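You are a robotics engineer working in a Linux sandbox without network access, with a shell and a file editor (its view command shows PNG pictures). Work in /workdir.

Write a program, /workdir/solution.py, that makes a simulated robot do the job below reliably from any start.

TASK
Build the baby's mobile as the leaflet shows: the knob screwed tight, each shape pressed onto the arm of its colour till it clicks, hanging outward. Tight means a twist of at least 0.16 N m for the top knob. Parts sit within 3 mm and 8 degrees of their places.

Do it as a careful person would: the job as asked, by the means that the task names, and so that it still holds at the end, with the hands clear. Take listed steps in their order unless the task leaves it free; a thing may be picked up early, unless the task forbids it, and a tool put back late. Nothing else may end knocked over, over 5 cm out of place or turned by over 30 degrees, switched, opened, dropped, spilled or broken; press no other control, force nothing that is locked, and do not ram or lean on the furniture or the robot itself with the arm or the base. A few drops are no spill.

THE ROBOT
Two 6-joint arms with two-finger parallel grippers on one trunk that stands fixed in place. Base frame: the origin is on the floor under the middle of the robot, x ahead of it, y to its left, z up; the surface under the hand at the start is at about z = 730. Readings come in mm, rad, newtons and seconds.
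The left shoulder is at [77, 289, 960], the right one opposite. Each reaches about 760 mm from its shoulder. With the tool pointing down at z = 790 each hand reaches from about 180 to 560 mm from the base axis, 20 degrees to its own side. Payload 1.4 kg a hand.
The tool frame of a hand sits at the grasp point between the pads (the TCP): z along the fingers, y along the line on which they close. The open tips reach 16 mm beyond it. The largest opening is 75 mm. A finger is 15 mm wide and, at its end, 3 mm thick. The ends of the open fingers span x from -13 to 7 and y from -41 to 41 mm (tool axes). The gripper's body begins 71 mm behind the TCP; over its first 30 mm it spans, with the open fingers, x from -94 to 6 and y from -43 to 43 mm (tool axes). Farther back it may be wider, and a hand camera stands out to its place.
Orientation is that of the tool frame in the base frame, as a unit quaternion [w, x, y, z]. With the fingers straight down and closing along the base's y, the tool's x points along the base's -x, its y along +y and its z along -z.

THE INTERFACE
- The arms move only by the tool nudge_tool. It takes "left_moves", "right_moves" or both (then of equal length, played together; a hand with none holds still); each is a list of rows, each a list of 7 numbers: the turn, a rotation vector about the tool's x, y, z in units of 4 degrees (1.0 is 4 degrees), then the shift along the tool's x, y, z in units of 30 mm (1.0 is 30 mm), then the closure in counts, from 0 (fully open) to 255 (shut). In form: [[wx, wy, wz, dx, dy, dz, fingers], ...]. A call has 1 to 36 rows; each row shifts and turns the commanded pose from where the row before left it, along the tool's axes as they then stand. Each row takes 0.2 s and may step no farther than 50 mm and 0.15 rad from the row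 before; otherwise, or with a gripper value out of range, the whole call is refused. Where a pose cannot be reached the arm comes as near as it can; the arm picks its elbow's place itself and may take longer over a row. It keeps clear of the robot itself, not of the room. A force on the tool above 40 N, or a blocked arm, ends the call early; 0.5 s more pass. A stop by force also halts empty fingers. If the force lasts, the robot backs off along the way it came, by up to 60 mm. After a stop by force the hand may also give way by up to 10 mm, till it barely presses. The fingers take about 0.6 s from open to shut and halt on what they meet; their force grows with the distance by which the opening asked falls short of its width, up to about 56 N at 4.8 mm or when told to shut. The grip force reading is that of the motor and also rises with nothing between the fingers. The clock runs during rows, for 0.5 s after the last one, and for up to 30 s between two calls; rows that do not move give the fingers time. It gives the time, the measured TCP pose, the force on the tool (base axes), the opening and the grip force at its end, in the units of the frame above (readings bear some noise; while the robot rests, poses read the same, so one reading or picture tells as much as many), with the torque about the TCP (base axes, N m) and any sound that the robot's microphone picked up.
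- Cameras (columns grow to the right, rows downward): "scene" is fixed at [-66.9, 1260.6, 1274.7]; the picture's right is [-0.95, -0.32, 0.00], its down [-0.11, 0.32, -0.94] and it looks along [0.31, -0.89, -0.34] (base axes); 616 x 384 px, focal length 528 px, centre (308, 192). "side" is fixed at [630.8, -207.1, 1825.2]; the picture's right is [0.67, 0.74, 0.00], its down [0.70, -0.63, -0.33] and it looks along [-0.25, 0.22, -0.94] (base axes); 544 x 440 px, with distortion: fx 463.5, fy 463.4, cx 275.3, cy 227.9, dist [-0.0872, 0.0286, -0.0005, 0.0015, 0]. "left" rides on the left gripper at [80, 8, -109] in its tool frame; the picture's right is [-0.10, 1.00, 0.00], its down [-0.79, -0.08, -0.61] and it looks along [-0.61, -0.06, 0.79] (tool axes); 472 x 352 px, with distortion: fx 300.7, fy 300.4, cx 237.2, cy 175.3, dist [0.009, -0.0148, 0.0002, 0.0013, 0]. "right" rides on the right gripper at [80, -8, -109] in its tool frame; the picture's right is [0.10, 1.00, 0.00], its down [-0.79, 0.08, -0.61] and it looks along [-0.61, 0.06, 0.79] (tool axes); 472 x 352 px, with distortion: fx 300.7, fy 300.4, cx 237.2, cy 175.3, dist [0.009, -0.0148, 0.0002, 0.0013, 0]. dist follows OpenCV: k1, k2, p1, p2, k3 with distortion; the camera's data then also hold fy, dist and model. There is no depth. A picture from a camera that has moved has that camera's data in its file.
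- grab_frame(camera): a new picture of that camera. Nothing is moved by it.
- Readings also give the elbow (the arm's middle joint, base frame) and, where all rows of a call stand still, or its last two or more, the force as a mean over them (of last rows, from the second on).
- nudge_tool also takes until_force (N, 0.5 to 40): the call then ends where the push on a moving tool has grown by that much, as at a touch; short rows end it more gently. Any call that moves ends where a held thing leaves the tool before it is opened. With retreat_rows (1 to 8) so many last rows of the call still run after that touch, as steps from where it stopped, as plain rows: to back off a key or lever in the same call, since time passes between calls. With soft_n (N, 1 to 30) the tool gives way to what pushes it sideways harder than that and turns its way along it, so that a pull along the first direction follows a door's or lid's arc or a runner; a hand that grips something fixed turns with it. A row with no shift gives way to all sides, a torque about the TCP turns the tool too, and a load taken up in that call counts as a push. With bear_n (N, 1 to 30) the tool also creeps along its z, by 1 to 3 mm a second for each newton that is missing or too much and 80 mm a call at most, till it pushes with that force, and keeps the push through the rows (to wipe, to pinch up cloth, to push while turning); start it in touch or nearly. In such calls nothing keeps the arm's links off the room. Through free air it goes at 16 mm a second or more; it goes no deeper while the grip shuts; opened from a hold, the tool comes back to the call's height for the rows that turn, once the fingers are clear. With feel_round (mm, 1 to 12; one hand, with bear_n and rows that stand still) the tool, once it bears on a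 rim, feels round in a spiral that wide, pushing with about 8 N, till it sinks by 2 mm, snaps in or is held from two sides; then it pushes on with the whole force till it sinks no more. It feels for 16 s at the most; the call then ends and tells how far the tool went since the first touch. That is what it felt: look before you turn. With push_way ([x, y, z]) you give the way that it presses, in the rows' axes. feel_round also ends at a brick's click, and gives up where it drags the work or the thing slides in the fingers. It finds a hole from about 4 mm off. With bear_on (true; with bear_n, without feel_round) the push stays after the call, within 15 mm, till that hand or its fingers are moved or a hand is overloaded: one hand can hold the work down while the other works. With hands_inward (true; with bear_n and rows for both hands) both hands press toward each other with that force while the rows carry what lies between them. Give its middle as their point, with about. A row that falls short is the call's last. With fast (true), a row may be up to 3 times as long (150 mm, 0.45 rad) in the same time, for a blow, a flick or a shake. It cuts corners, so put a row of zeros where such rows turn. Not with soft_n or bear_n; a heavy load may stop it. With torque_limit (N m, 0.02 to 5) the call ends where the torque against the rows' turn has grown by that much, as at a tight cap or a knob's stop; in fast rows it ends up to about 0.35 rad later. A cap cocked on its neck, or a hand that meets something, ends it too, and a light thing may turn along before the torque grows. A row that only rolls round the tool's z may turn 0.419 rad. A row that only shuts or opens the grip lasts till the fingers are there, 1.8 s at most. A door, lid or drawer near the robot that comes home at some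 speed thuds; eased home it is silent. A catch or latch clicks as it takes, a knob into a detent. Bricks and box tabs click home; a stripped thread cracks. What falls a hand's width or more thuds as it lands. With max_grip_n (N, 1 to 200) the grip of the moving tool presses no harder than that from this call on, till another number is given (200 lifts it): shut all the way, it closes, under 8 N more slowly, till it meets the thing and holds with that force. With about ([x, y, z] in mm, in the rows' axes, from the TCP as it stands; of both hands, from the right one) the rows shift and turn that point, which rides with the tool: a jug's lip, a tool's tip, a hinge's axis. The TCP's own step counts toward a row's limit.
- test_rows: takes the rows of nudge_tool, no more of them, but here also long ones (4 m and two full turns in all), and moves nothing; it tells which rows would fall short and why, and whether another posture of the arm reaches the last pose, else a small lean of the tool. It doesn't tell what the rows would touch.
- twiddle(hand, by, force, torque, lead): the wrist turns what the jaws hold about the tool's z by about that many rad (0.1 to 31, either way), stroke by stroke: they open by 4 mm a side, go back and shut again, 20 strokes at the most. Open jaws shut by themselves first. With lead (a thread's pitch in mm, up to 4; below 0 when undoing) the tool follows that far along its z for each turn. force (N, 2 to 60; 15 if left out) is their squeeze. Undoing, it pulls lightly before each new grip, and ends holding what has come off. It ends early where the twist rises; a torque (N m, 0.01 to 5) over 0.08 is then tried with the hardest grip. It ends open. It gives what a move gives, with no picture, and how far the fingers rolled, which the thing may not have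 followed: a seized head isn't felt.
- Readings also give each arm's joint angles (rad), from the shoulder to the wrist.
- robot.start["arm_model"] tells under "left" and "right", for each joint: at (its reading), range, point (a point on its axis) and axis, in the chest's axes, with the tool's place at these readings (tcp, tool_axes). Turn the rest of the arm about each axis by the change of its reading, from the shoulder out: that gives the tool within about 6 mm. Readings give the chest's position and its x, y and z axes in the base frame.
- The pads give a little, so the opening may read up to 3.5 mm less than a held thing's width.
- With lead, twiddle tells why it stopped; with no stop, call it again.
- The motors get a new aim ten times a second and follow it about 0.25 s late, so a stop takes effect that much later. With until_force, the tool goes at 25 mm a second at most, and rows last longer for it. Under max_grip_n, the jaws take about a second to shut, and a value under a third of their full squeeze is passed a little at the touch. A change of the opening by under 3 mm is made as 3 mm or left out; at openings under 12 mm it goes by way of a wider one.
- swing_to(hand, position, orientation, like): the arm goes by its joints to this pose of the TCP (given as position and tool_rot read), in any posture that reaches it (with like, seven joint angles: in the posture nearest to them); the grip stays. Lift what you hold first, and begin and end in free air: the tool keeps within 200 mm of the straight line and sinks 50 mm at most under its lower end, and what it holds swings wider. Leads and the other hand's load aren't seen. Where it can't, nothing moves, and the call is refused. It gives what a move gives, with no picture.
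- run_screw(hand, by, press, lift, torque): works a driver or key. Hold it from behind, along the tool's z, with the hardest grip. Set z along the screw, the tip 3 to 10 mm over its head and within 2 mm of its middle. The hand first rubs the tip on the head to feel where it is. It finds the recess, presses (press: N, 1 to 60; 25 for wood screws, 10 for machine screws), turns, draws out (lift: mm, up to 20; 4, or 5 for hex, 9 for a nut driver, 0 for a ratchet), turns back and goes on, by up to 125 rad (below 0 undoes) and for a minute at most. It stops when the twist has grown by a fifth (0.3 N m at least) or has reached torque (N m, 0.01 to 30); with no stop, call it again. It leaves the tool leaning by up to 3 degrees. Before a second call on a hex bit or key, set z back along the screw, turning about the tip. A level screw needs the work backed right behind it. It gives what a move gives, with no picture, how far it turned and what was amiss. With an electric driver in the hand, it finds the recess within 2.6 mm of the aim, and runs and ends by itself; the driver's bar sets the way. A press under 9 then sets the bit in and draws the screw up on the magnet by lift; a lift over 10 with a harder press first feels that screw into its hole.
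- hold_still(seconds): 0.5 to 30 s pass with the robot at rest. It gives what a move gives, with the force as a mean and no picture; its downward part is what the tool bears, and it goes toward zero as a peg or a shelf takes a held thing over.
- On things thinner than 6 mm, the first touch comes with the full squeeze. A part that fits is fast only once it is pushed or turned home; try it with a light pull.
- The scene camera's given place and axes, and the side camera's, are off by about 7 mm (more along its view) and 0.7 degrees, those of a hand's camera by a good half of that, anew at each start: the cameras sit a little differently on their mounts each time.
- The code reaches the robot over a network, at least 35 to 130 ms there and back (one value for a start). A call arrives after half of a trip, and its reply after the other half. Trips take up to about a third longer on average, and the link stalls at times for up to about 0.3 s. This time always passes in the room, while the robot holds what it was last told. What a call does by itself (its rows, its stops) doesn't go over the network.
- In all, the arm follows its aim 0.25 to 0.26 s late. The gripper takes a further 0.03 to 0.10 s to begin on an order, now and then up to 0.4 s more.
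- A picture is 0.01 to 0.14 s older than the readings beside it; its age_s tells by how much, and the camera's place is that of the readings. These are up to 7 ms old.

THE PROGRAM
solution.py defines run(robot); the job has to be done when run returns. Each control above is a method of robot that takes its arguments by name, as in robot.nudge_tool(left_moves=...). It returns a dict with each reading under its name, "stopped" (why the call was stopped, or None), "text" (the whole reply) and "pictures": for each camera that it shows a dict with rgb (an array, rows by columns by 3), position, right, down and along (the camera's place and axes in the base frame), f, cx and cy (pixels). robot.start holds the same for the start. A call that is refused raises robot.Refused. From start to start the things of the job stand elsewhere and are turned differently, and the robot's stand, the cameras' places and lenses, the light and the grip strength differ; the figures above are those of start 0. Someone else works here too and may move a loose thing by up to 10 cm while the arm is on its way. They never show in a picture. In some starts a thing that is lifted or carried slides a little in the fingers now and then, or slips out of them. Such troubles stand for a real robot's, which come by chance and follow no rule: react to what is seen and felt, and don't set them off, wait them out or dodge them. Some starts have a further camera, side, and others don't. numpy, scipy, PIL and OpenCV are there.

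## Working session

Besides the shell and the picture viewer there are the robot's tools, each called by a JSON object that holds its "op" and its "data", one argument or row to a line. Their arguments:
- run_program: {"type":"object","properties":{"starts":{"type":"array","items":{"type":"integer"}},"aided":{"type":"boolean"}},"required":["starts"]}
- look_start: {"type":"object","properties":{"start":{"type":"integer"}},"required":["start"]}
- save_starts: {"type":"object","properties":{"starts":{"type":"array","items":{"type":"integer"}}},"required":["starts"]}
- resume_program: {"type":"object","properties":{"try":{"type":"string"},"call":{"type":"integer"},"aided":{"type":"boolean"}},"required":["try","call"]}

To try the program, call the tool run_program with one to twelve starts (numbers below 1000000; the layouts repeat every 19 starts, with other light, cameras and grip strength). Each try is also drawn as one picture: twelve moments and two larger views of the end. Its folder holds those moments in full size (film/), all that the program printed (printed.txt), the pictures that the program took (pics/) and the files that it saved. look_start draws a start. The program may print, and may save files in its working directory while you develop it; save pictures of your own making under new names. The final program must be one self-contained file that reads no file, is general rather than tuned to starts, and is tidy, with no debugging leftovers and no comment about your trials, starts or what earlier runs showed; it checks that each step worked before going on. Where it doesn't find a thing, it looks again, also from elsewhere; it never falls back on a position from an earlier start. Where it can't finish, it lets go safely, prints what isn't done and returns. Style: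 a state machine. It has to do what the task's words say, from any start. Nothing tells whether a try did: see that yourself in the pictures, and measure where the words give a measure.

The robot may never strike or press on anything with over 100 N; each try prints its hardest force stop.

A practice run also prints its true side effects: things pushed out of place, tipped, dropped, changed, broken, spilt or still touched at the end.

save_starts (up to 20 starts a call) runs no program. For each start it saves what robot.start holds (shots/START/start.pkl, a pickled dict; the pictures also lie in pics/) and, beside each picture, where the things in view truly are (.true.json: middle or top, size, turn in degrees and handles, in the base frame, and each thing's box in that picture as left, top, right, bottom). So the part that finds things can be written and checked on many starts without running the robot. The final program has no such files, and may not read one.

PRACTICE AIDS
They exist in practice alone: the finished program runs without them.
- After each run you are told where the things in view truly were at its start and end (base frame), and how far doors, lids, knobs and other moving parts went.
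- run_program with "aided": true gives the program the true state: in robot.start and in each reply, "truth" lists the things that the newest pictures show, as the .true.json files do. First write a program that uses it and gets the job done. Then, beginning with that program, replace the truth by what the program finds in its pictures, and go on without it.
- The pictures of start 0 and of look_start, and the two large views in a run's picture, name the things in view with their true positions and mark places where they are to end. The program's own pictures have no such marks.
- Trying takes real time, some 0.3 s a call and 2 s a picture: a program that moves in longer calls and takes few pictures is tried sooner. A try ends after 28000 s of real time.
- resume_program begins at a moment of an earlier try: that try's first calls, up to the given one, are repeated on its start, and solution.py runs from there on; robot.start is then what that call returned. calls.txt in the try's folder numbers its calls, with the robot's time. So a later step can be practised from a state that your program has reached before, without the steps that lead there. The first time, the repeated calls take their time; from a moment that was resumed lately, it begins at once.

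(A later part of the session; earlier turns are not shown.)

```bash
cd /workdir && sed -n 1,330p src/e_vis.py
```

```text
# ---------------------------------------------------------------------------------------------------------------------
# Seeing

# Hue in degrees, saturation and least brightness of each colour; a later entry overrides an earlier one.
PALETTE = [("green", (63, 148), (0.12, 1), 0.04), ("wood", (21, 55), (0.28, 1), 0.25), ("white", (20, 89), (0, 0.28), 0.3),
           ("white", (-15, 345), (0, 0.12), 0.45), ("pink", (-15, 19), (0.15, 1), 0.2), ("red", (-15, 20), (0.6, 1), 0.12),
           ("orange", (20, 29), (0.46, 1), 0.3), ("orange", (20, 34.5), (0.7, 1), 0.22), ("yellow", (43.5, 62), (0.7, 1), 0.27),
           ("yellow", (43.5, 60), (0.45, 1), 0.6), ("teal", (149, 186), (0.26, 1), 0.08), ("blue", (186, 235), (0.16, 1), 0.08),
           ("purple", (250, 345), (0.15, 1), 0.08)]
FELT = np.array([52, 71, 42])  # its colour once a camera is balanced
LAST_ROW = 262  # farther down, a hand's camera sees little but its own gripper
SWELL = 0.3  # pixels
FINEST = 110.0  # from nearer than this, a picture shows more detail than the models have
NEAREST, CLOSE, ODDNESS = 50.0, 400.0, 0.3
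WOBBLE = adjoint(shift(z=15)) @ spread(0.15, 0.1, 0.7, 1.0) @ adjoint(shift(z=15)).T  # of the mast in its socket
RANDOM = np.random.default_rng(1)

Outline = namedtuple("Outline", "points round normals outer colours lengths share")
Match = namedtuple("Match", "pose information gradient support filled clean surprise length share")


class Picture:
    """A picture without its lens's distortion, with a colour's number for each pixel."""

    def __init__(self, shot, balance):
        self.focal = np.array([shot["f"], shot.get("fy", shot["f"])])
        self.centre = np.array([shot["cx"], shot["cy"]]) - 0.5
        lens = np.array([[self.focal[0], 0, self.centre[0]], [0, self.focal[1], self.centre[1]], [0, 0, 1]])
        rgb = np.asarray(shot["rgb"], np.float32) / 255
        maps = cv2.initUndistortRectifyMap(lens, np.array(shot.get("dist", [0.0] * 5)), None, lens, rgb.shape[1::-1],
                                           cv2.CV_32FC1)
        self.rgb = cv2.remap(rgb, *maps, cv2.INTER_CUBIC, borderMode=cv2.BORDER_REPLICATE).clip(0, 1) * balance
        self.light = 255 * self.rgb
        self.size = np.array([rgb.shape[1], LAST_ROW])
        hue, saturation, value = cv2.split(cv2.cvtColor(cv2.GaussianBlur(self.rgb, (0, 0), 0.7), cv2.COLOR_RGB2HSV))
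        hue = (hue + 15) % 360 - 15
        self.vivid = (saturation > 0.68) & (value > 0.2) & (hue > 32)
        self.labels = np.zeros(hue.shape, np.uint8)
        for colour, (hue0, hue1), (saturation0, saturation1), least in PALETTE:
            fits = (hue >= hue0) & (hue < hue1) & (saturation >= saturation0) & (saturation <= saturation1)
            self.labels[fits & (value > least)] = COLOURS.index(colour)
        self.blurs = {}

    def pixels(self, points):
        return points[..., :2] / np.maximum(points[..., 2:], 1e-3) * self.focal + self.centre

    def rays(self, pixels):
        flat = (np.atleast_2d(pixels) - self.centre) / self.focal
        return np.column_stack([flat, np.ones(len(flat))])

    def shows(self, pixels, border=3):
        return ((pixels > border) & (pixels < self.size - 1 - border)).all(-1)

    def share_of(self, colours, pixels, blur):
        """How much there is of each colour round the pixel that goes with it; pixels is (tries, colours, 2)."""
        shares = np.zeros(pixels.shape[:2], np.float32)
        for colour in np.unique(colours):
            if (colour, blur) not in self.blurs:
                self.blurs[colour, blur] = cv2.GaussianBlur((self.labels == colour).astype(np.float32), (0, 0), blur)
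            at = np.ascontiguousarray(pixels[:, colours == colour], np.float32)
            shares[:, colours == colour] = cv2.remap(self.blurs[colour, blur], at, None, cv2.INTER_LINEAR,
                                                     borderMode=cv2.BORDER_REPLICATE)
        return shares

    def project(self, outline, pose):
        """The outline's pixels, and how they move with a twist of the pose."""
        seen = carried(pose, outline.points)
        by_point = np.concatenate([np.tile(np.eye(2), (len(seen), 1, 1)), -(seen[:, :2] / seen[:, 2:])[:, :, None]], 2)
        by_shift = by_point * (self.focal / seen[:, 2:])[:, :, None] @ pose[:3, :3]
        slopes = np.concatenate([by_shift, np.cross(outline.points[:, None], by_shift)], 2)
        slopes[outline.round, :, 5] = 0
        return self.pixels(seen), slopes

    def outline(self, model, pose, screens):
        """The samples of the model's edges that show in the picture; screens are meshes that may hide them."""
        seen = carried(pose, model.points)
        facing = np.einsum("nki,ni->nk", model.normals[model.sides], inverse(pose)[:3, 3] - model.points) > 0
        outer = facing[:, 0] != facing[:, 1]
        keep = np.flatnonzero((outer | (model.sharp & facing[:, 0])) & (seen[:, 2] > NEAREST))
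        keep = keep[first_hit(seen[keep, :2] / seen[keep, 2:], carried(pose, model.verts), model.faces) > seen[keep, 2] - 0.3]
        whole = max(1, outer[keep].sum())
        keep = keep[self.shows(self.pixels(seen[keep]))]
        for screen in screens:
            keep = keep[first_hit(seen[keep, :2] / seen[keep, 2:], *screen) > seen[keep, 2] - 1.0]
        along = self.pixels(seen[keep] + model.steps[keep] @ pose[:3, :3].T) - self.pixels(seen[keep])
        lengths = norm(along, axis=1) + 1e-9
        normals = along[:, ::-1] * (1, -1) / lengths[:, None] * np.where(facing[keep, 0], -1, 1)[:, None]
        colours = model.colours[np.where(facing[keep, 0], model.sides[keep, 0], model.sides[keep, 1])]
        return Outline(model.points[keep], model.round[keep], normals, outer[keep], colours, np.minimum(lengths, 6),
                       outer[keep].sum() / whole)

    def edges(self, outline, pixels, reach):
        """For each sample, how far along its normal the likeliest edge lies, and that edge's contrast."""
        steps = np.arange(-np.ceil(2.5 * reach + 3), np.ceil(2.5 * reach + 3) + 0.1, 0.5)
        at = (pixels[:, None] + outline.normals[:, None] * steps[:, None]).astype(np.float32)
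        aside = (0.8 * outline.normals[:, None, ::-1] * (1, -1)).astype(np.float32)
        profile = sum(cv2.remap(self.light, at + k * aside, None, cv2.INTER_CUBIC, borderMode=cv2.BORDER_REPLICATE)
                      for k in (-1, 0, 1)) / 3
        contrast = norm(profile[:, 4:] - profile[:, 2:-2], axis=2)[:, :-2]
        contrast = np.pad(contrast, ((0, 0), (3, 3)))
        own = self.share_of(outline.colours, at.transpose(1, 0, 2), 0.6).T
        agreement = (0.3 + np.roll(own, 3, 1)) * (1.3 - np.roll(own, -3, 1))
        peaks = (contrast > np.roll(contrast, 1, 1)) & (contrast >= np.roll(contrast, -1, 1))
        score = peaks * np.sqrt(contrast) * np.exp(-0.5 * (steps / (1.3 * reach)) ** 2)
        best = (score * np.where(outline.outer[:, None], agreement, 1))[:, 4:-4].argmax(1) + 4
        before, top, after = (contrast[np.arange(len(best)), best + k] for k in (-1, 0, 1))
        offset = steps[best] + (0.25 * (before - after) / np.minimum(before - 2 * top + after, -1e-6)).clip(-0.5, 0.5)
        return offset, top * peaks[np.arange(len(best)), best]

    def search(self, model, pose, cov, screens):
        """Brings the model's silhouette roughly over the patch of its colours, within what cov allows."""
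        guess, stiffness, reach = pose, np.linalg.inv(cov), None
        for blur in (16, 8, 4, 4, 2, 2):
            outline = self.outline(model, guess, screens)
            pick = np.flatnonzero(outline.outer)
            pick = pick[::len(pick) // 70 + 1]
            if len(pick) < 6:
                break
            pixels, slopes = (part[pick] for part in self.project(outline, guess))
            motion = np.einsum("nki,nkj->ij", slopes, slopes) / (2 * len(pick))
            if np.trace(motion @ cov) < (0.8 * blur) ** 2:
                continue
            scatter = 1.7 * cov if reach is None else np.linalg.inv(stiffness + motion / reach ** 2)
            tries = RANDOM.standard_normal((500, 6)) @ np.linalg.cholesky(scatter).T * RANDOM.uniform(0.2, 1.2, (500, 1))
            tries[0] = 0
            at, step = pixels + np.einsum("nki,ti->tnk", slopes, tries), outline.normals[pick] * blur
            colours = outline.colours[pick]
            score = (self.share_of(colours, at - step, blur) - self.share_of(colours, at + step, blur)).mean(1)
            away = tries + between(pose, guess)
            score = 30 * score / max(score.max(), 0.02) - 0.5 * np.einsum("ti,ij,tj->t", away, stiffness, away)
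            guess, reach = guess @ untwist(tries[np.argsort(score)[-4:]].mean(0)), 0.8 * blur
        return guess

    def match(self, model, pose, cov, screens):
        """Fits the model's edges to the picture's, from a pose with this covariance. None if too little of it shows."""
        cov = cov + spread(0.02, 0.02, 0.01, 0.01)
        guess, stiffness = self.search(model, pose, cov, screens), np.linalg.inv(cov)
        for reach in (2.5, 1.8, 1.2, 0.9, 0.8):
            if reach in (2.5, 1.2):
                outline = self.outline(model, guess, screens)
                if outline.lengths[outline.outer].sum() < 30:
                    return None
            pixels, slopes = self.project(outline, guess)
            offset, contrast = self.edges(outline, pixels, reach)
            slopes = np.einsum("nk,nki->ni", outline.normals, slopes)
            coarseness = np.maximum(1, FINEST / carried(guess, outline.points)[:, 2].clip(NEAREST))
            trust = outline.lengths * np.clip((contrast - 2.5) / 12, 0, 1) * np.where(outline.outer, 1, 0.5 / reach)
            trust /= (0.35 * coarseness) ** 2 * max(6, trust.sum() / 35)
            away, step, swell = between(pose, guess), np.zeros(6), 0.0
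            for scale in (1.0, 0.6, 0.45):
                errors = (offset - slopes @ step - swell * outline.outer) / coarseness
                weights = trust / (1 + (errors / (scale * reach)) ** 2)
                # Blur swells or shrinks the whole silhouette alike, which must not be taken for a change of distance.
                swelling = weights * outline.outer / (weights @ outline.outer + 1 / SWELL ** 2)
                weighted = slopes * weights[:, None] - np.outer(swelling, (weights * outline.outer) @ slopes)
                information = weighted.T @ slopes
                step = np.linalg.solve(information + stiffness, weighted.T @ offset - stiffness @ away)
                swell = swelling @ (offset - slopes @ step)
            guess, offset = guess @ untwist(step), offset - slopes @ step
        counted = outline.lengths * outline.outer * (outline.colours != COLOURS.index("steel"))
        inside, outside = self.share_of(outline.colours, pixels + np.multiply.outer((-1.8, 2.5), outline.normals), 0.6)
        support, filled, clean = (counted @ value / max(counted.sum(), 1) for value in
                                  ((np.abs(offset) < 0.9 * coarseness) & (contrast > 4), inside > 0.35, outside < 0.5))
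        away = between(pose, guess)
        return Match(guess, information, -weighted.T @ offset, support, filled, clean,
                     away @ stiffness @ away, counted.sum(), outline.share)

    def slip(self, model, pose, screens):
        """A twist along the model's slide with which its few telling edges fit clearly better, or None."""
        outline, slide = self.outline(model, pose, screens), np.array(model.slide, float)
        motion = self.project(outline, pose)[1] @ slide
        weights = outline.lengths * (np.sum(motion * outline.normals, 1) / (norm(motion, axis=1) + 1e-9)) ** 2
        telling = weights > 0.25 * outline.lengths
        if weights[telling].sum() < 8:
            return None
        parts = np.linspace(-1, 1, 121)
        at = np.array([self.pixels(carried(pose @ untwist(part * slide), outline.points[telling])) for part in parts])
        normals, colours = outline.normals[telling], outline.colours[telling]
        inner, outer = (cv2.remap(self.light, (at + k * normals).astype(np.float32), None, cv2.INTER_LINEAR,
                                  borderMode=cv2.BORDER_REPLICATE) for k in (-0.8, 0.8))
        parted = self.share_of(colours, at - 1.8 * normals, 0.6) * (1 - self.share_of(colours, at + 2.2 * normals, 0.6))
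        evidence = np.clip((norm(inner - outer, axis=2) - 4) / 30, 0, 1) * np.where(outline.outer[telling], 0.4 + parted, 0.5)
        score = (evidence * self.shows(at)) @ weights[telling]
        best = score.argmax()
        clearly = score[best] > 1.5 * score[57:64].max() + 3 and score[best] > 0.35 * weights[telling].sum()
        return parts[best] * slide if clearly else None


def convincing(match, least=0.6):
    return (match is not None and match.surprise < 30 and match.support >= least
            and 2 * match.support + match.filled >= 3 * least and match.filled >= least - 0.35)


def merit(match):
    return 2 * match.support + match.filled + match.clean - 0.005 * match.surprise


def upright(mast):
    """The mast's pose on the foot once it stands straight in its socket."""
    return shift(z=BOSS_TOP - SOCKET_DEPTH) @ spin(UP, yaw_of(mast))


def leaning(mast, way, degrees):
    """The mast's pose on the foot as it leans in its socket toward a direction of its own frame."""
    return upright(mast) @ shift(z=SOCKET_DEPTH / 2) @ spin(np.cross(UP, way), degrees) @ shift(z=-SOCKET_DEPTH / 2)


def lies_oddly(name, pose):
    """Whether a loose part is turned otherwise than it would be laid out."""
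    if name in SHAPES:
        return pose[2, 0] ** 2 < 0.7 and pose[2, 2] < 0.9
    return {"mast": abs(pose[2, 2]) > 0.3, "disc": abs(pose[2, 2]) < 0.9}.get(name, pose[2, 2] < 0.9)


def rest_doubt(world, name, pose):
    """How sure the height and tilt are of a thing that has been found to lie at about this pose."""
    model, to_board = MODELS[name], inverse(world.pose("board")) @ pose
    inside = (BOARD_HALF - np.abs(carried(to_board, np.vstack([model.mass_centre, model.shell]))[:, :2])).min(1)
    level = inside[0] > 12 or inside.max() < -8
    if name in SHAPES or not level:
        return spread(40, 5, 10, 0.5 if name == "knob" else 30, pose[2, :3])
    return spread(40, 0.5, 0.5, 0.5 if name == "knob" and abs(pose[2, 2]) > 0.9 else 30, pose[2, :3])


class Sight:
    """One picture of a hand's camera, and what it tells the world."""

    def __init__(self, world, side, shot):
        self.world, self.side, self.camera, self.picture = world, side, (side, "camera"), Picture(shot, world.balance[side])
        self.matches, self.missed, self.view = {}, {}, inverse(world.pose(self.camera))
        self.fingers = self.cover(side, self.gripper(side), self.gripper(side).faces)

    def gripper(self, side):
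        return gripper_model(round(2 * self.world.opening[side]) / 2)

    def screens(self, name, pose):
        """The meshes, in the camera's frame, of all that may stand before a thing at this pose."""
        centre, radius = carried(pose, MODELS[name].middle), MODELS[name].radius
        others = [(other, MODELS[other]) for other in self.world.things() if other != name]
        screens, view = [], inverse(self.world.pose(self.camera))
        for other, model in others + [(side, self.gripper(side)) for side in SIDES]:
            place = view @ self.world.pose(other)
            middle = carried(place, model.middle)
            angles = [np.arcsin(r / norm(c)) if r < norm(c) else np.pi for c, r in ((centre, radius), (middle, model.radius))]
            if np.arccos(np.clip(unit(centre) @ unit(middle), -1, 1)) < sum(angles) + 0.05:
                screens.append((carried(place, model.verts), model.faces))
        return screens

    def take(self, name, match):
        self.world.observe(self.camera, name, match.pose, match.information, match.gradient)
        self.matches[name] = match
        self.world.best_view[name] = max(self.world.best_view.get(name, 0), match.length * match.support)

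    def unslip(self, name, match):
        """Moves a part along its slide if it fits better there, and gives the match to go on with."""
        model, world = MODELS[name], self.world
        slip = model.slide and self.picture.slip(model, match.pose, self.screens(name, match.pose))
        if slip is not None:
            to_ends = np.outer(model.slide, model.slide)
            pose = match.pose @ untwist(slip)
            better = self.picture.match(model, pose, world.doubt(self.camera, name) + to_ends / 900, self.screens(name, pose))
            if convincing(better) and better.support > match.support:
                world.value[name] = world.value[name] @ untwist(slip)
                world.loosen(name, to_ends / 4)
                return better
        return match

    def calibrate_colours(self):
        """Balances the camera's colours on the board's felt."""
        blobs = self.blobs(self.picture.labels == COLOURS.index("green"), 1500)
        if blobs:
            felt = np.median(self.picture.light[blobs[0][:, 1], blobs[0][:, 0]], 0) / self.world.balance[self.side]
            self.world.balance[self.side] = ((FELT + 40) / (felt + 40)).astype(np.float32)

    def calibrate_mount(self):
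        """Measures the camera's seat on the hand from the outline of the empty fingers."""
        match = self.picture.match(self.gripper(self.side), self.world.relative(self.camera, self.side),
                                   self.world.doubt(self.camera, self.side), [])
        if match is not None and match.support > 0.55 and match.surprise < 30:
            self.take(self.side, match)

    def in_view(self, name):
        points = carried(self.world.relative(self.camera, name), MODELS[name].cloud[:150])
        return np.mean(self.picture.shows(self.picture.pixels(points)) & (points[:, 2] < 750))

    def extent(self, name):
        """The length of a thing's outline that ought to show."""
        pose = self.world.relative(self.camera, name)
        outline = self.picture.outline(MODELS[name], pose, self.screens(name, pose))
        return outline.lengths[outline.outer].sum()

    def compare(self, name, extra=0):
        pose = self.world.relative(self.camera, name)
        return self.picture.match(MODELS[name], pose, self.world.doubt(self.camera, name) + extra, self.screens(name, pose))

    def recapture(self, name, key, cov):
        """Seeks a thing near its place, supposing that an entry of the world's state has shifted as cov says.

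        The larger things that would have shifted with it have to go on fitting the picture.
        """
        world, slot = self.world, self.world.slot[key]
        slope = world.relative_slope(self.camera, name)[:, slot]
        match = self.compare(name, slope @ cov @ slope.T)
        if not convincing(match, 0.7) or match.surprise > 16:
            return False
        before = copy.deepcopy((world.__dict__, self.matches))
        fellows = [other for other, each in self.matches.items()
                   if other in world and each.length > max(match.length, 200) and world.slope(other)[:, slot].any()]
        world.loosen(key, cov)
        self.take(name, match)
        for other in fellows:
            self.take(other, self.matches[other])
        log('recapture', name, key, [round(self.strain(other)) for other in [name, *fellows]])
        if fellows and max(map(self.strain, [name, *fellows])) > 100:
            world.__dict__, self.matches = before
            return False
        if world.loose(key):
            world.sure.discard(key)
        return True

    def strain(self, name):
        """How badly the world's pose of a thing agrees with its match: about 100 for a pixel all round."""
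        away = between(self.matches[name].pose, self.world.relative(self.camera, name))
        return away @ self.matches[name].information @ away

    def suspects(self, name):
        """What may have shifted if a thing isn't quite at its place, and how far; the mildest first."""
        world = self.world
        root = world.root(name)
        holder, up = world.parent[root], world.pose(root)[2, :3]
```

```bash
cd /workdir && sed -n 330,580p src/e_vis.py
```

```text
        holder, up = world.parent[root], world.pose(root)[2, :3]
        if holder in SIDES:
            arm = [((holder, "slack"), spread(2, 2, 0.3, 0.3))] if holder != self.side else []
            return arm + [(root, spread(1.5, 1.5, 2.5, 2.5)), (root, spread(5, 5, 12, 12))]
        if root == name and not world.children(name):
            return [(name, spread(8, 3, 8, 15, up))]
        slides = [(root, spread(2, 0, 0, 2)), (root, spread(8, 0, 0, 12))]
        if name == root:
            return slides
        own = spread(0.3, 0.3, 1.5, 5) if name in world.sure else spread(1.5, 3, 3, 6)
        return [("mast", WOBBLE), (name, own), slides[0], ("mast", 9 * WOBBLE), slides[1]]

    def realign(self):
        """Seeks the board supposing that less is known of the arm's errors than the world holds."""
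        trial = copy.deepcopy(self.world)
        trial.distrust(self.side)
        pose = trial.relative(self.camera, "board")
        match = self.picture.match(MODELS["board"], pose, trial.doubt(self.camera, "board"), self.screens("board", pose))
        if convincing(match, 0.72) and match.length > 250:
            self.world.distrust(self.side)
            self.take("board", match)

    def on_plane(self, pixels, z):
        camera = self.world.pose(self.camera)
        rays = self.picture.rays(pixels) @ camera[:3, :3].T
        return camera[:3, 3] + rays * ((z - camera[2, 3]) / np.minimum(rays[:, 2], -1e-3))[:, None]

    def cover(self, key, model, faces):
        """The pixels that these faces of a model cover."""
        mask = np.zeros(self.picture.labels.shape, np.uint8)
        corners = carried(self.world.relative(self.camera, key), model.verts)[faces]
        for triangle in self.picture.pixels(corners[corners[:, :, 2].min(1) > 25]).round().astype(np.int32):
            cv2.fillConvexPoly(mask, triangle, 1)
        return mask > 0

    def patches(self, colour, but=None):
        """The patches of a colour that no known thing but one accounts for: pixels, middle and area of each."""
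        mask = (self.picture.labels == colour) & ~self.fingers
        for name in self.world.things():
            model = MODELS[name]
            if name != but and colour in model.colours and mask.any() and self.in_view(name) > 0:
                mask &= ~self.cover(name, model, model.faces[model.colours == colour])
        mask = cv2.morphologyEx(mask[:LAST_ROW].astype(np.uint8), cv2.MORPH_OPEN, np.ones((3, 3), np.uint8))
        _, numbers, stats, centres = cv2.connectedComponentsWithStats(mask)
        for k in np.flatnonzero(stats[1:, cv2.CC_STAT_AREA] >= 60) + 1:
            middle = self.on_plane(centres[k], BOARD_Z + 8)[0]
            depth = carried(inverse(self.world.pose(self.camera)), middle)[2]
            if depth < 640 and 150 < middle[0] < 860 and abs(middle[1]) < 800:
                area = stats[k, cv2.CC_STAT_AREA] * (depth / self.picture.focal[0]) ** 2
                yield np.argwhere(numbers == k)[:, ::-1], middle, area

    def guesses(self, name, patch):
        """Resting poses in which the thing would cover this patch, the best first: score, oddness and pose of each."""
        model, view = MODELS[name], inverse(self.world.pose(self.camera))
        cloud, colours = model.cloud[:220], model.colours[model.cloud_faces[:220]]
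        own = colours == model.main_colour
        anchor, spots = cloud[own].mean(0), patch[::len(patch) // 50 + 1]
        near = 1 + 2 * np.sqrt(len(patch) / own.sum())
        posts = carried(self.world.pose("board"), np.array([(x, y, POST_HEIGHT + 1) for x, y in POSTS]))
        tries = []
        for rest, (ground, margin) in product(model.rests(), ((BOARD_Z, 8), (TABLE_Z, -8))):
            middle = self.on_plane(patch.mean(0), ground + carried(rest, anchor)[2])[0]
            lying = frame(-anchor @ rest[:3, :3].T, rest[:3, :3])
            yaws = range(0, model.yaw_period if abs(rest[2, 2]) > 0.99 else 360, 10)
            poses = np.array([frame(middle) @ spin(UP, yaw) @ lying for yaw in yaws])
            borne = self.world.ground(poses[:, :3] @ np.append(model.mass_centre, 1), margin) == ground
            if borne.any():
                tries.append((lies_oddly(name, rest), poses[borne]))
        if name in SHAPES:
            middle = self.on_plane(patch.mean(0), posts[0, 2] + anchor[2])[0]
            tries += [(False, [frame(post) @ spin(UP, yaw) @ spin(LEFT, 5) for yaw in range(0, 360, 10)])
                      for post in posts if norm((post - middle)[:2]) < 55]
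        found = []
        for odd, poses in tries:
            pixels = np.array([self.picture.pixels(carried(view @ pose, cloud)) for pose in poses])
            columns, rows = np.clip(pixels, 0, self.picture.size - 1).astype(int).transpose(2, 0, 1)
            shown = self.picture.shows(pixels) & ~self.fingers[rows, columns]
            inside = np.sum(self.picture.share_of(colours, pixels, 1) * shown, 1) / (0.7 * shown.sum(1) + 0.3 * len(cloud))
            gaps = np.array([cKDTree(each[own]).query(spots)[0] for each in pixels])
            score = inside * np.exp(-(gaps / near) ** 2).mean(1)
            peaks = np.flatnonzero((score >= np.roll(score, 1)) & (score >= np.roll(score, -1)))
            found += [(score[k] - 0.03 * odd, odd, poses[k]) for k in peaks[np.argsort(-score[peaks])[:2]]]
        return sorted(found, key=lambda guess: -guess[0])

    def find(self, name, to_beat=0.0):
        """Seeks a loose part anywhere in the picture, and enters it in the world if it is there.

        That it lies in an odd way, or far off the board, is believed only from close by.
        """
        model, view, best = MODELS[name], inverse(self.world.pose(self.camera)), None
        least, most = PATCH_AREAS[kind(name)]
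        for patch, middle, area in self.patches(model.main_colour, name):
            if 0.3 * least < area < most and name not in self.world:
                self.world.hints[name].append(middle)
            close = norm(carried(view, middle)) < CLOSE
            guesses = self.guesses(name, patch) if least < area < most and (close or off_edge(self.world, middle) > -140) else []
            guesses = [guess for guess in guesses if close or not guess[1]]
            for score, odd, pose in guesses[:5]:
                if score < max(0.3, 0.75 * guesses[0][0]):
                    break
                cov = spread(4, 7, 10 if name in SHAPES else 4, 12 if model.yaw_period < 360 else 8, pose[2, :3])
                match = self.picture.match(model, view @ pose, cov, self.screens(name, view @ pose))
                if convincing(match, 0.78) and match.share > (0.8 if odd else 0.6) and match.clean > 0.6:
                    if merit(match) - ODDNESS * odd > to_beat:
                        to_beat, best = merit(match) - ODDNESS * odd, (pose, match)
        if best is not None:
            pose, match = best
            self.world.add(name, None, pose, rest_doubt(self.world, name, pose))
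            self.take(name, match)
            better = self.unslip(name, match)
            if better is not match:
                self.take(name, better)
        return best is not None

    def blobs(self, mask, least):
        """The pixels of each large patch of a mask, the largest first."""
        mask = cv2.morphologyEx((mask & ~self.fingers)[:LAST_ROW].astype(np.uint8), cv2.MORPH_OPEN, np.ones((3, 3), np.uint8))
        _, numbers, stats, _ = cv2.connectedComponentsWithStats(mask)
        sizes = stats[1:, cv2.CC_STAT_AREA]
        return [np.argwhere(numbers == k + 1)[:, ::-1] for k in np.argsort(-sizes) if sizes[k] >= least]

    def felt(self):
        """Points of the board's felt."""
        blobs = self.blobs(self.picture.labels == COLOURS.index("green"), 1500)
        points = self.on_plane(np.concatenate(blobs + [np.zeros((0, 2))])[::5], BOARD_Z)
        return points[(points[:, 0] > 120) & (points[:, 0] < 800) & (np.abs(points[:, 1]) < 800)]

    def whiteness(self, points):
        """For points of the room: 1 where the picture is white, -1 where it has another colour, 0 where it can't tell."""
        pixels = self.picture.pixels(carried(self.view, points))
        columns, rows = np.moveaxis(np.clip(pixels, 0, self.picture.size - 1).astype(int), -1, 0)
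        told = self.picture.shows(pixels) & ~self.fingers[rows, columns]
        return told * np.where(self.picture.labels[rows, columns] == COLOURS.index("white"), 1, -1)

    def note_clutter(self):
        """Takes each large vivid patch beside the board for a heap that the arms have to keep off."""
        for blob in self.blobs(self.picture.vivid, 1200):
            points = self.on_plane(blob, TABLE_Z + 45)
            (x, y), radius = cv2.minEnclosingCircle(points[:, :2].astype(np.float32))
            centre = np.array([x, y, TABLE_Z])
            known = any(norm(centre - other) < 60 for other in self.world.clutter)
            if 60 < radius < 190 and x > 300 and self.world.ground(centre) == TABLE_Z and not known:
                self.world.clutter.append(centre)

    def follow(self, name):
        """Refines a known thing's pose. If a part ought to show there but doesn't, gives the match that has failed."""
        world, match = self.world, self.compare(name)
        if match is None:
            return None
        loose = world.loose(name)
        if convincing(match):
            doubtful = loose and match.support < 0.85 and match.share > 0.7 and match.length > 0.8 * world.best_view[name]
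            if not (doubtful and self.find(name, merit(match) + 0.15)):
                self.take(name, match if world.children(name) else self.unslip(name, match))
        elif name == "board":
            self.realign()
        elif name in PARTS and match.share > 0.25 and match.length > 70:
            glaring = world.built_in(name) and match.support > 0.92 and match.surprise < 8
            return None if glaring else match
        return None

    def review(self):
        """Becomes sure of the loose parts that show well from close by, once no other way of lying fits them better."""
        for name in [name for name in self.matches if self.world.loose(name) and name not in self.world.sure]:
            if norm(carried(self.view, self.world.middle(name))) < CLOSE and self.matches[name].share > 0.7:
                self.find(name, merit(self.matches[name]) + 0.08 - ODDNESS * lies_oddly(name, self.world.pose(name)))
                if self.matches[name].support > 0.72:
                    self.world.sure.add(name)

    def find_mobile(self, reach):
        """Seeks the mobile by the colours of its arms, all round its axis and this far aside. Tells whether they show."""
        world, arms = self.world, [arm for arm in ARMS if self.world.built_in(arm)]
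        if not arms:
            return "foot" in self.matches or self.find("foot")
        points = np.concatenate([carried(world.relative("foot", arm), MODELS[arm].cloud[:60]) for arm in arms])
        colours = np.concatenate([MODELS[arm].colours[MODELS[arm].cloud_faces[:60]] for arm in arms])
        foot, bars = world.relative(self.camera, "foot"), colours != COLOURS.index("wood")
        flat = points[bars, 0] + 1j * points[bars, 1]
        best, scatter = np.zeros(3), np.array([reach, reach, np.pi])
        for blur in (12, 6, 3):
            tries = np.vstack([np.zeros(3), best + scatter * RANDOM.uniform(-1, 1, (6000 if blur > 6 else 1500, 3))])
            moved = flat * np.exp(1j * tries[:, 2:]) + tries[:, :1] + 1j * tries[:, 1:2]
            pixels = self.picture.pixels(carried(foot, np.stack([moved.real, moved.imag, 0 * moved.real + points[bars, 2]], -1)))
            score = np.sum(self.picture.share_of(colours[bars], pixels, blur) * self.picture.shows(pixels), 1)
            best, scatter = tries[score.argmax()], np.array([blur, blur, blur / 60]) * 1.5
        if score.max() < 0.05 * len(flat):
            return False
        stayed = score[0] > 0.9 * score.max()
        if not stayed:
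            world.value["foot"] = world.value["foot"] @ frame((*best[:2], 0), best[2] * UP)
        world.loosen("foot", spread(0.5, 0, 0, 1) if stayed else spread(5, 0, 0, 4))
        return True

    def follow_all(self, names):
        """Follows these things, the largest first. Then seeks those that have moved, or notes them as missed."""
        names = sorted((name for name in names if self.in_view(name) > 0.08), key=self.extent, reverse=True)
        for name in [name for name in names if self.follow(name)]:
            match = self.follow(name)
            found = match is None or (self.world.loose(name) and match.support < 0.85 and self.find(name))
            if not (found or any(self.recapture(name, *each) for each in self.suspects(name))):
                self.missed[name] = match

    def mobile_fit(self):
        """The lengths of the mobile's outline that fit the picture, and that don't."""
        return [sum(notes[name].length for name in self.world.mobile() if name in notes) for notes in (self.matches, self.missed)]

    def confirms(self):
        """Whether the picture shows the mobile as the world has it."""
        fitting, missing = self.mobile_fit()
        return any(name in self.matches for name in self.world.mobile()[1:]) and fitting > 3 * missing + 200

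    def regain(self):
        """Seeks the mobile anew, with its mast upright. If that fails, the world stays as it was, but isn't sure of it."""
        world, names = self.world, self.world.mobile()
        before = copy.deepcopy((world.__dict__, self.matches, self.missed))
        world.reset("mast", upright(world.value["mast"]), 9 * WOBBLE)
        self.find_mobile(110)
        for name in names:
            self.matches.pop(name, None)
            self.missed.pop(name, None)
        self.follow_all(names)
        log('regain', self.mobile_fit())
        if not self.confirms():
            world.__dict__, self.matches, self.missed = before
            world.sure.discard("foot")

    def study(self):
        """Follows all known things, and seeks the parts that aren't known."""
        world = self.world
        self.follow_all(world.things())
        for name, match in self.missed.items():
            if world.loose(name) and match.filled < 0.35 and match.support < 0.6 and match.share > 0.45:
                world.forget(name)
        fitting, missing = self.mobile_fit()
        if world.built_in("mast") and missing > 0.7 * fitting + 100:
            self.regain()
        if self.confirms():
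            world.sure.add("foot")
        self.view = inverse(world.pose(self.camera))
        for name in PARTS:
            if name not in world:
                self.find(name)
            if name in self.matches and world.loose(name) and not (name in SHAPES and world.pose(name)[2, 2] > 0.9):
                world.touch_ground(name)


# The least and the most that each kind of part shows of its main colour, in square mm.
PATCH_AREAS = {"foot": (6000, 24000), "mast": (1500, 9000), "disc": (350, 3600), "arm": (500, 3600), "knob": (300, 1500),
               "shape": (250, 4500)}
```

```bash
cd /workdir && cat src/d_est.py && cat src/g_move.py
```

```text
# ---------------------------------------------------------------------------------------------------------------------
# What is known: a Kalman filter over the things' poses and the arms' errors

BASE_ERROR = np.diag(np.array([14, 4, 6, 0.3 * DEGREE, 0.5 * DEGREE, 0.3 * DEGREE]) ** 2)
JOINT_ERROR = np.diag((np.array([0.7, 0.9, 1.2, 2.3, 2.3, 2.3]) * DEGREE) ** 2)
SLACK = spread(0.7, 0.7, 0.14, 0.14)
PLAY = spread(0.2, 0.2, 0.05, 0.05)


class World:
    """Each entry of the state has six numbers: a twist on a pose, or an amount for each joint of an arm.

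    A thing's pose is kept relative to its parent: None for the room, a side for a hand, or another thing. An arm's
    true pose follows from its readings by the errors of its base, its joints' offsets, their sag under weight and a
    slack that stands for all the rest and is forgotten as the arm moves on.
    """

    def __init__(self):
        errors = [(side, error) for side in SIDES for error in ("base", "offset", "sag", "slack", "camera")]
        self.slot = {key: slice(6 * k, 6 * k + 6) for k, key in enumerate(errors + list(MODELS))}
        self.cov = np.zeros((6 * len(self.slot),) * 2)
        self.value, self.parent, self.joints, self.opening = {}, {}, {}, {}
        self.clutter, self.best_view, self.balance = [], {}, dict.fromkeys(SIDES, np.ones(3, np.float32))
        self.hints = {name: [] for name in PARTS}  # where a part that isn't known may be
        self.sure = set()  # the parts that have had a close look since they were last moved
        for side in SIDES:
            self.reset((side, "base"), frame((0, 0, -2.5), LEFT * -0.7 * DEGREE), BASE_ERROR)
            self.reset((side, "offset"), np.zeros(6), JOINT_ERROR)
            self.reset((side, "sag"), np.array([0, 0.03, 0.06, 0.5, 1.1, 0]) * DEGREE,
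                       np.diag((np.array([0, 0.04, 0.1, 0.4, 0.5, 0]) * DEGREE) ** 2))
            self.reset((side, "slack"), np.eye(4), SLACK)
            self.reset((side, "camera"), camera_mount(side), spread(2.6, 5, 0.3, 0.3))
            self.parent[side, "camera"] = side

    def __contains__(self, name):
        return name in self.parent

    def things(self):
        return [name for name in MODELS if name in self]

    def children(self, parent):
        return [name for name in self.things() if self.parent[name] == parent]

    def loose(self, name):
        """Whether a part is known to lie or hang about by itself."""
        return name in PARTS and name in self and self.parent[name] is None and not self.children(name)

    def mobile(self):
        """The foot and all that is built on it."""
        return [name for name in self.things() if self.root(name) == "foot"]

    def built_in(self, name):
        return name in self and self.parent[name] in MODELS

    def middle(self, name):
        return carried(self.pose(name), MODELS[name].middle)

    def root(self, name):
        """The thing that this one is built on, or itself."""
        return self.root(self.parent[name]) if self.parent[name] in MODELS else name

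    def reset(self, key, value, cov):
        slot = self.slot[key]
        self.value[key] = value
        self.cov[slot], self.cov[:, slot] = 0, 0
        self.cov[slot, slot] = cov

    def add(self, name, parent, pose, cov):
        self.parent[name], self.best_view[name], self.hints[name] = parent, 0, []
        self.sure.discard(name)
        self.reset(name, pose, cov)

    def forget(self, name):
        for child in self.children(name):
            self.forget(child)
        if name in self:
            self.hints[name] = [np.append(self.pose(name)[:2, 3], BOARD_Z)] * 3
            self.sure.discard(name)
            del self.parent[name]

    def loosen(self, key, cov):
        self.cov[self.slot[key], self.slot[key]] += cov

    def distrust(self, side):
        self.loosen((side, "base"), 0.2 * BASE_ERROR)
        self.loosen((side, "offset"), 0.2 * JOINT_ERROR)

    def read(self, side, joints, opening):
        """Takes in an arm's new readings."""
        travel = norm(joints - self.joints.get(side, joints))
        self.joints[side], self.opening[side] = joints, opening
        if travel > 0.002:
            key, kept = (side, "slack"), np.exp(-travel / 0.7)
            self.value[key] = untwist(kept * twist(self.value[key]))
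            self.cov[self.slot[key]] *= kept
            self.cov[:, self.slot[key]] *= kept
            self.loosen(key, (1 - kept ** 2) * SLACK + min(1.0, travel / 0.03) * PLAY)

    def base(self, side):
        return frame(SHOULDERS[side]) @ self.value[side, "base"] @ frame(-SHOULDERS[side])

    def bend(self, side, joints):
        return self.value[side, "offset"] + self.value[side, "sag"] * weight_torques(side, joints)

    def joints_for(self, side, pose):
        """The readings at which the tool truly has this pose."""
        true = arm_joints(side, inverse(self.base(side)) @ pose @ inverse(self.value[side, "slack"]))
        return true - self.bend(side, true - self.value[side, "offset"])

    def rough_joints(self, side, poses):
        """As joints_for, for an array of poses and to within a degree."""
        return arm_joints(side, inverse(self.base(side)) @ poses) - self.bend(side, self.joints[side])

    def chain(self, side, joints):
        """Where the joints and the tool truly are at these readings."""
        base = self.base(side)
        points, axes, tool = arm_chain(side, joints + self.bend(side, joints))
        return carried(base, points), axes @ base[:3, :3].T, base @ tool @ self.value[side, "slack"]

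    def give(self, side, joints, force, point=(0, 0, 0)):
        """How far the joints and links give way when the tool pushes with a force at a point of its frame."""
        points, axes, tool = self.chain(side, joints)
        torques = np.cross(axes, carried(tool, np.asarray(point, float)) - points) @ force / 1000
        return torques * (1 / STIFFNESS + self.value[side, "sag"])

    def pose(self, key):
        if key is None:
            return np.eye(4)
        if key in SIDES:
            return self.chain(key, self.joints[key])[2]
        return self.pose(self.parent[key]) @ self.value[key]

    def relative(self, viewer, key):
        return inverse(self.pose(viewer)) @ self.pose(key)

    def slope(self, key):
        """How the pose of a thing, a tool or a camera changes with the state, as a twist in its own frame."""
        slope = np.zeros((6, len(self.cov)))
        if key in SIDES:
            points, axes, tool = self.chain(key, self.joints[key])
            by_joint = adjoint(inverse(tool)) @ np.hstack([np.cross(points, axes), axes]).T
            slope[:, self.slot[key, "base"]] = adjoint(inverse(tool) @ self.base(key) @ frame(SHOULDERS[key]))
            slope[:, self.slot[key, "offset"]] = by_joint
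            slope[:, self.slot[key, "sag"]] = by_joint * weight_torques(key, self.joints[key])
            slope[:, self.slot[key, "slack"]] = np.eye(6)
        elif key is not None:
            slope = adjoint(inverse(self.value[key])) @ self.slope(self.parent[key])
            slope[:, self.slot[key]] = np.eye(6)
        return slope

    def relative_slope(self, viewer, key):
        return self.slope(key) - adjoint(self.relative(key, viewer)) @ self.slope(viewer)

    def doubt(self, viewer, key):
        """The covariance of one pose as seen from another."""
        slope = self.relative_slope(viewer, key)
        return slope @ self.cov @ slope.T

    def attach(self, name, parent, cov):
        """From now on the thing moves with another parent; cov tells how far it may have shifted in the change."""
        slope, pose, slot = self.relative_slope(parent, name), self.relative(parent, name), self.slot[name]
        self.cov[slot] = slope @ self.cov
        self.cov[:, slot] = self.cov @ slope.T
        self.parent[name], self.value[name] = parent, pose
        self.sure.discard(name)
        self.loosen(name, cov)

    def observe(self, viewer, key, pose, information, gradient=np.zeros(6)):
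        """Takes in a measurement of one pose as seen from another: the Hessian and gradient of its cost near pose."""
        before, change = dict(self.value), np.zeros(len(self.cov))
        for _ in range(3):
            slope = self.relative_slope(viewer, key)
            reach = self.cov @ slope.T
            gain = reach @ np.linalg.inv(np.eye(6) + information @ slope @ reach)
            change = -gain @ (gradient + information @ (between(pose, self.relative(viewer, key)) - slope @ change))
            for entry, value in before.items():
                step = change[self.slot[entry]]
                self.value[entry] = value + step if value.ndim == 1 else value @ untwist(step)
        self.cov -= gain @ information @ reach.T
        self.cov = (self.cov + self.cov.T) / 2

    def rest(self, name):
        """Takes in that a thing stands level on the ground."""
        pose = self.pose(name)
        level = turned(pose, swing(pose[:3, 2], UP))
        level[2, 3] = self.ground(pose[:3, 3])
        self.observe(None, name, level, np.linalg.inv(spread(1000, 0.3, 0.15, 1000)))

    def touch_ground(self, name):
        """Takes in that a thing that lies about neither sinks into the ground nor floats just over it."""
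        for _ in range(2):
            pose, shell = self.pose(name), MODELS[name].shell
            points = carried(pose, shell)
            most, least = (points[:, 2] - self.ground(points, margin) for margin in (-4, 4))
            heights = most if most.min() < -1 else least if 2 < least.min() < 12 else None
            if heights is not None:
                slope = np.append(pose[2, :3], np.cross(shell[heights.argmin()], pose[2, :3]))
                self.observe(None, name, pose, np.outer(slope, slope), slope * heights.min())

    def ground(self, points, margin=0):
        """The height of the board, taken to be wider by a margin, or of the table under each point."""
        if "board" not in self:
            return np.full(points.shape[:-1], BOARD_Z)
        on_board = (np.abs(carried(inverse(self.value["board"]), points)[..., :2]) < BOARD_HALF + margin).all(-1)
        return np.where(on_board, BOARD_Z, TABLE_Z)


# ---------------------------------------------------------------------------------------------------------------------
# Moving

# How far each joint trails its command while it moves, and how far it stands off it on average.
LAG = np.array([1.0, 4.0, 2.0, 9.0, 10.0, 12.0]) / 1000
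DROOP = np.array([0.0, 0.0, -4.0, 0.0, 0.0, 0.0]) / 1000
MOST_DROOP = np.array([8, 22, 22, 40, 40, 30]) / 1000
SHAKE = np.array([2, 8, -8, -25, 25, 25]) / 1000
ROW_GRAIN = np.array([0.1] * 3 + [0.01 * DEGREE] * 3)  # the robot rounds each row to this
VIEW_RISE = -17  # degrees by which a camera looks past its target, so that the fingers don't hide it
PARKED = np.array([-0.35, -0.1, 1.65, 1.5, np.pi / 2, 0])


class Setback(Exception):
    """A step has gone wrong, and the state machine has to take stock."""


class Cell:
    """The robot's two hands and what they know of the world."""

    def __init__(self, robot):
        self.robot, self.world, self.clicked = robot, World(), False
        self.take(robot.start)
        self.hands = {side: Hand(self, side) for side in SIDES}

    def listen(self, reply):
        self.clicked |= any(word in str(reply.get("heard")) for word in ("snap", "click"))
        return reply

    def take(self, reply):
        self.reply = self.listen(reply)
        for side in SIDES:
            self.world.read(side, arm_joints(side, self.read_pose(side)), max(0.0, reply[side + "_opening"]))

    def read_pose(self, side):
        w, x, y, z = self.reply[side + "_tool_rot"]
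        return frame(self.reply[side + "_position"], Rotation.from_quat([x, y, z, w]).as_matrix())


class Hand:
    def __init__(self, cell, side):
        self.cell, self.world, self.side = cell, cell.world, side
        self.command, self.closure, self.heading, self.droop = cell.read_pose(side), 0, np.zeros(6), DROOP
        self.astray = True  # whether the robot's command may differ from the one kept here

    @property
    def other(self):
        return self.cell.hands[OTHER[self.side]]

    @property
    def pose(self):
        return self.world.pose(self.side)

    @property
    def joints(self):
        return self.world.joints[self.side]

    @property
    def opening(self):
        return self.world.opening[self.side]

    @property
    def force(self):
        reply = self.cell.reply
        return np.array(reply.get(self.side + "_mean force", reply[self.side + "_force"]), float)

    @property
    def torque(self):
        return np.array(self.cell.reply[self.side + "_wrist_torque"], float)

    def command_for(self, joints):
        return tool_pose(self.side, np.clip(joints, LOWEST + 0.005, HIGHEST - 0.005))

    def play(self, poses, pace=45.0, rest=1, **options):
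        """Sends the command straight from pose to pose, by some mm a row at most, and lets it rest for some rows."""
        if self.astray:
            self.resync()
        command, rows = self.command, []
        for pose in poses or [command]:
            change, start = between(command, pose), command
            count = int(max(norm(change[:3]), 320 * norm(change[3:])) / pace) + 1
            for k in range(1, count + 1):
                step = (between(command, start @ untwist(change * k / count)) / ROW_GRAIN).round() * ROW_GRAIN
                rows.append([*(step[3:] / (4 * DEGREE)).tolist(), *(step[:3] / 30).tolist(), self.closure])
                command = command @ untwist(step)
        rows += [[0] * 6 + [self.closure]] * rest
        for first in range(0, len(rows), 36):
            reply = self.cell.robot.nudge_tool(**{self.side + "_moves": rows[first:first + 36]}, **options)
            self.cell.take(reply)
            trouble = reply["stopped"] or next((reply[key] for key in reply if "out of reach" in key), None)
            if trouble:
                for hand in self.cell.hands.values():
                    hand.command, hand.astray = self.cell.read_pose(hand.side), True
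                raise Setback(f"the {self.side} hand was stopped: {trouble}")
        self.command = command

    def resync(self):
        """After a call that has moved the command by an unknown amount, sets it anew to where the hand is."""
        self.droop, self.astray = DROOP, False
        self.command = tool_pose(self.side, np.clip(self.joints + DROOP, LOWEST + 0.02, HIGHEST - 0.02))
        x, y, z, w = Rotation.from_matrix(self.command[:3, :3]).as_quat().tolist()
        with suppress(self.cell.robot.Refused):
            reply = self.cell.robot.swing_to(hand=self.side, position=self.command[:3, 3].tolist(), orientation=[w, x, y, z],
                                             like=self.cell.reply[self.side + "_joint angles"])
            self.cell.take(reply)

    def aim(self, joints, coming_from):
        """The command with which the joints come to rest at these readings."""
        self.heading = np.where(np.abs(joints - coming_from) > LAG / 2, np.sign(joints - coming_from), self.heading)
        return joints + self.droop + 0.8 * LAG * self.heading

    def learn(self, gain=0.5):
        """After a move through free air, notes how far the joints stand off their command."""
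        offset = arm_joints(self.side, self.command) - self.joints - 0.8 * LAG * self.heading
        if not (np.abs(offset) < 2 * MOST_DROOP + 0.02).all():
            self.astray = True
            raise Setback(f"the {self.side} hand hasn't followed its command")
        self.droop = np.clip(self.droop + gain * (offset - self.droop), -1.6 * MOST_DROOP, 1.6 * MOST_DROOP)
        if (np.abs(offset) > MOST_DROOP + 0.003).any() and not self.world.children(self.side):
            log('resync', offset * 1000)
            self.resync()

    def reach(self, pose):
        joints = self.world.joints_for(self.side, pose)
        if leeway(joints) < -0.03:
            raise Setback(f"out of the {self.side} hand's reach")
        return joints

    def make_room(self, joints, gap=90):
        """Parks the other hand, if it is empty and this one would come near it at these readings."""
        if not self.world.children(self.other.side) and arms_gap(self.world, self.world.joints | {self.side: joints}) < gap:
            self.other.travel(PARKED, polite=True)

    def travel(self, joints, margin=14.0, polite=False):
        """Goes to these joint readings by a route that keeps clear of everything; if polite, the other hand stays."""
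        if not polite:
            self.make_room(joints)
        path = Obstacles(self.world, self.side).route(self.joints, joints, self.opening, margin)
        if path is None and not polite and not self.world.children(self.other.side):
            self.other.travel(PARKED, polite=True)
            path = Obstacles(self.world, self.side).route(self.joints, joints, self.opening, margin / 2)
        if path is None:
            raise Setback(f"no way for the {self.side} hand")
        path = [arm_joints(self.side, self.command)] + path[1:-1] + [self.aim(joints, path[-2])]
        pace = 60 if self.world.children(self.side) else 85
        poses = []
        for start, end in zip(path, path[1:]):
            parts = np.linspace(0, 1, int(max(2, LEVERS @ np.abs(end - start) / pace)) + 1)[1:]
            eased = 0.5 * parts + 0.25 * (1 - np.cos(np.pi * parts))
            poses += [self.command_for(start + (end - start) * part) for part in eased]
        self.play(poses, rest=2)
        self.learn()

    def line(self, pose, pace=12.0, free=True):
        """Goes straight to a true pose; free tells that nothing will be touched there."""
        self.play([self.command_for(self.aim(self.reach(pose), self.joints))], pace)
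        if free:
            self.learn()

    def push(self, pose, force, point, pace=3.0):
        """Gives the command with which the tool, held up at this true pose, pushes with a force at one of its points.

        If the wrist can't take the pose, the tool stays turned as it is.
        """
        if leeway(self.world.joints_for(self.side, pose)) < 0:
            pose = frame(self.miss(pose, point)) @ self.pose
        joints = self.reach(pose)
        self.heading = np.zeros(6)
        self.play([self.command_for(joints + self.droop + self.world.give(self.side, joints, force, point))], pace, rest=2)

    def sweep(self, poses, force=np.zeros(3), fast=False):
        """Goes through some true poses without a stop, pushing with a force."""
        path = [self.joints] + [self.reach(pose) for pose in poses]
        commands = [self.command_for(self.aim(end, start) + self.world.give(self.side, end, force))
                    for start, end in zip(path, path[1:])]
        self.play(commands, 135 if fast else 45, rest=2, fast=fast)

    def miss(self, pose, point):
        """How far a point of the tool frame is from where a true pose has it."""
        return carried(pose, np.asarray(point, float)) - carried(self.pose, np.asarray(point, float))

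    def settle(self, pose, point, within, tries):
        """Shakes the joints free of their friction and corrects the command, till a point of the tool is in place."""
        self.heading = np.zeros(6)
        for attempt in range(tries):
            joints = self.reach(pose) + self.droop
            self.play([self.command_for(joints + SHAKE * (-1) ** k * (1 - k / 8)) for k in range(9)], rest=0)
            if self.force[2] > 12:
                raise Setback(f"the {self.side} hand rests on something")
            self.learn(0.4 if attempt else 0.7)
            log('   settle', self.miss(pose, point))
            if norm(self.miss(pose, point) * (1, 1, 0.4)) < within:
                break

    def shove(self, way, point):
        """Shifts a point of the tool frame by the first three joints alone, as the wrist's friction would lead it astray."""
        points, axes, tool = self.world.chain(self.side, self.joints)
        change = np.linalg.solve(np.cross(axes[:3], carried(tool, point) - points[:3]).T, way)
        self.play([self.command_for(arm_joints(self.side, self.command) + np.append(change, np.zeros(3)))])

    def withdraw(self):
        """If the hand is close to something, takes a load up, or empty fingers back, by the way that frees it best."""
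        obstacles, start, back = Obstacles(self.world, self.side), self.pose, -self.pose[:3, 2]

        def gaps(way):
            joints = self.world.joints_for(self.side, frame(way) @ start)
            return obstacles.gaps(joints, self.opening).clip(None, 14) if leeway(joints) > 0 else np.full(4, -FAR)

        now = obstacles.gaps(self.joints, self.opening).clip(None, 14)
        directions = (UP, unit(3 * UP + back)) if self.world.children(self.side) else (back, UP, unit(back + UP))
        ways = [length * direction for direction in directions for length in (45, 30, 20)]
        ways = [way for way in ways if all((gaps(part * way) > np.minimum(now, 3) - 1)[:3].all() for part in (0.3, 0.65, 1))]
        if ways and now.min() < 14:
            self.line(frame(max(ways, key=lambda way: gaps(way).sum().round())) @ start, 6)

    def set_down(self):
        """Lowers the load till it or the hand is about to touch what lies under it."""
        obstacles, start = Obstacles(self.world, self.side), self.pose
        depth = 0
        while obstacles.spare(self.world.joints_for(self.side, shift(z=-depth - 2) @ start), self.opening, 0.5) > 0:
            depth += 2
        self.line(shift(z=-depth) @ start, 8, free=False)

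    def open(self, opening=FULL_OPENING):
        closure = int(np.clip(round(255 * (1 - opening / FULL_OPENING)), 0, 255))
        if closure != self.closure:
            self.closure = closure
            self.play([])

    def grip(self, newtons=200):
        self.closure = 255
        self.play([], rest=4, max_grip_n=newtons)

    def sight(self):
        reply = self.cell.listen(self.cell.robot.grab_frame(camera=self.side))
        return Sight(self.world, self.side, reply["pictures"][self.side])

    def look(self):
        sight = self.sight()
        sight.study()
        return sight

    def vantage(self, targets, distances, direction=UP, within=60, avoid=(), through=(), others=()):
        """Joint readings from which the camera has a clear view of some points, or None.

        The view comes from near one direction and across those to avoid. The things named in through may be in its way.
        The arm stays well away from the other one, as it stands and at the readings in others.
        """
        world, targets = self.world, np.atleast_2d(targets)
        ways = RANDOM.normal(size=(40000, 3))
        ways /= norm(ways, axis=1, keepdims=True)
        ways = ways[ways @ unit(direction) > np.cos(within * DEGREE)][:6000]
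        rolls = np.cross(ways, RANDOM.normal(size=ways.shape))
        rolls /= norm(rolls, axis=1, keepdims=True)
        lengths = RANDOM.uniform(*distances, len(ways))
        eyes = np.tile(np.eye(4), (len(ways), 1, 1))
        eyes[:, :3] = np.stack([rolls, np.cross(rolls, ways), -ways, targets.mean(0) + ways * lengths[:, None]], 2)
        tools = eyes @ spin(AHEAD, VIEW_RISE) @ inverse(world.value[self.side, "camera"])
        joints = world.rough_joints(self.side, tools)
        cost = (posture_cost(joints) + np.abs(np.nan_to_num(joints) - self.joints) @ LEVERS / 1500
                + 1.5 * lengths / distances[0] + np.arccos(ways @ unit(direction)) / (within * DEGREE))
        for way in avoid:
            cost += 4 * np.maximum(0, np.abs(ways @ unit(way)) - 0.35)
        obstacles, screens = Obstacles(world, self.side), Obstacles(world, self.side, dict.fromkeys(through))
        order = np.argsort(cost)[:np.isfinite(cost).sum()]
        order = order[obstacles.roomy(tools[order])]
        for k in order[:400]:
            lines = np.linspace(targets, eyes[k, :3, 3], 40)[3:-4].reshape(-1, 3)
            if screens.tree.query(lines, distance_upper_bound=8)[0].min() > 7 and screens.off_fixed(lines).min() > 5:
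                gap = min(arms_gap(world, {self.side: joints[k], self.other.side: each}) for each in (self.other.joints, *others))
                if gap > 50 and obstacles.spare(joints[k], self.opening, np.array([20, 20, 22, 20])) > 0:
                    return world.joints_for(self.side, tools[k])
        return None
```

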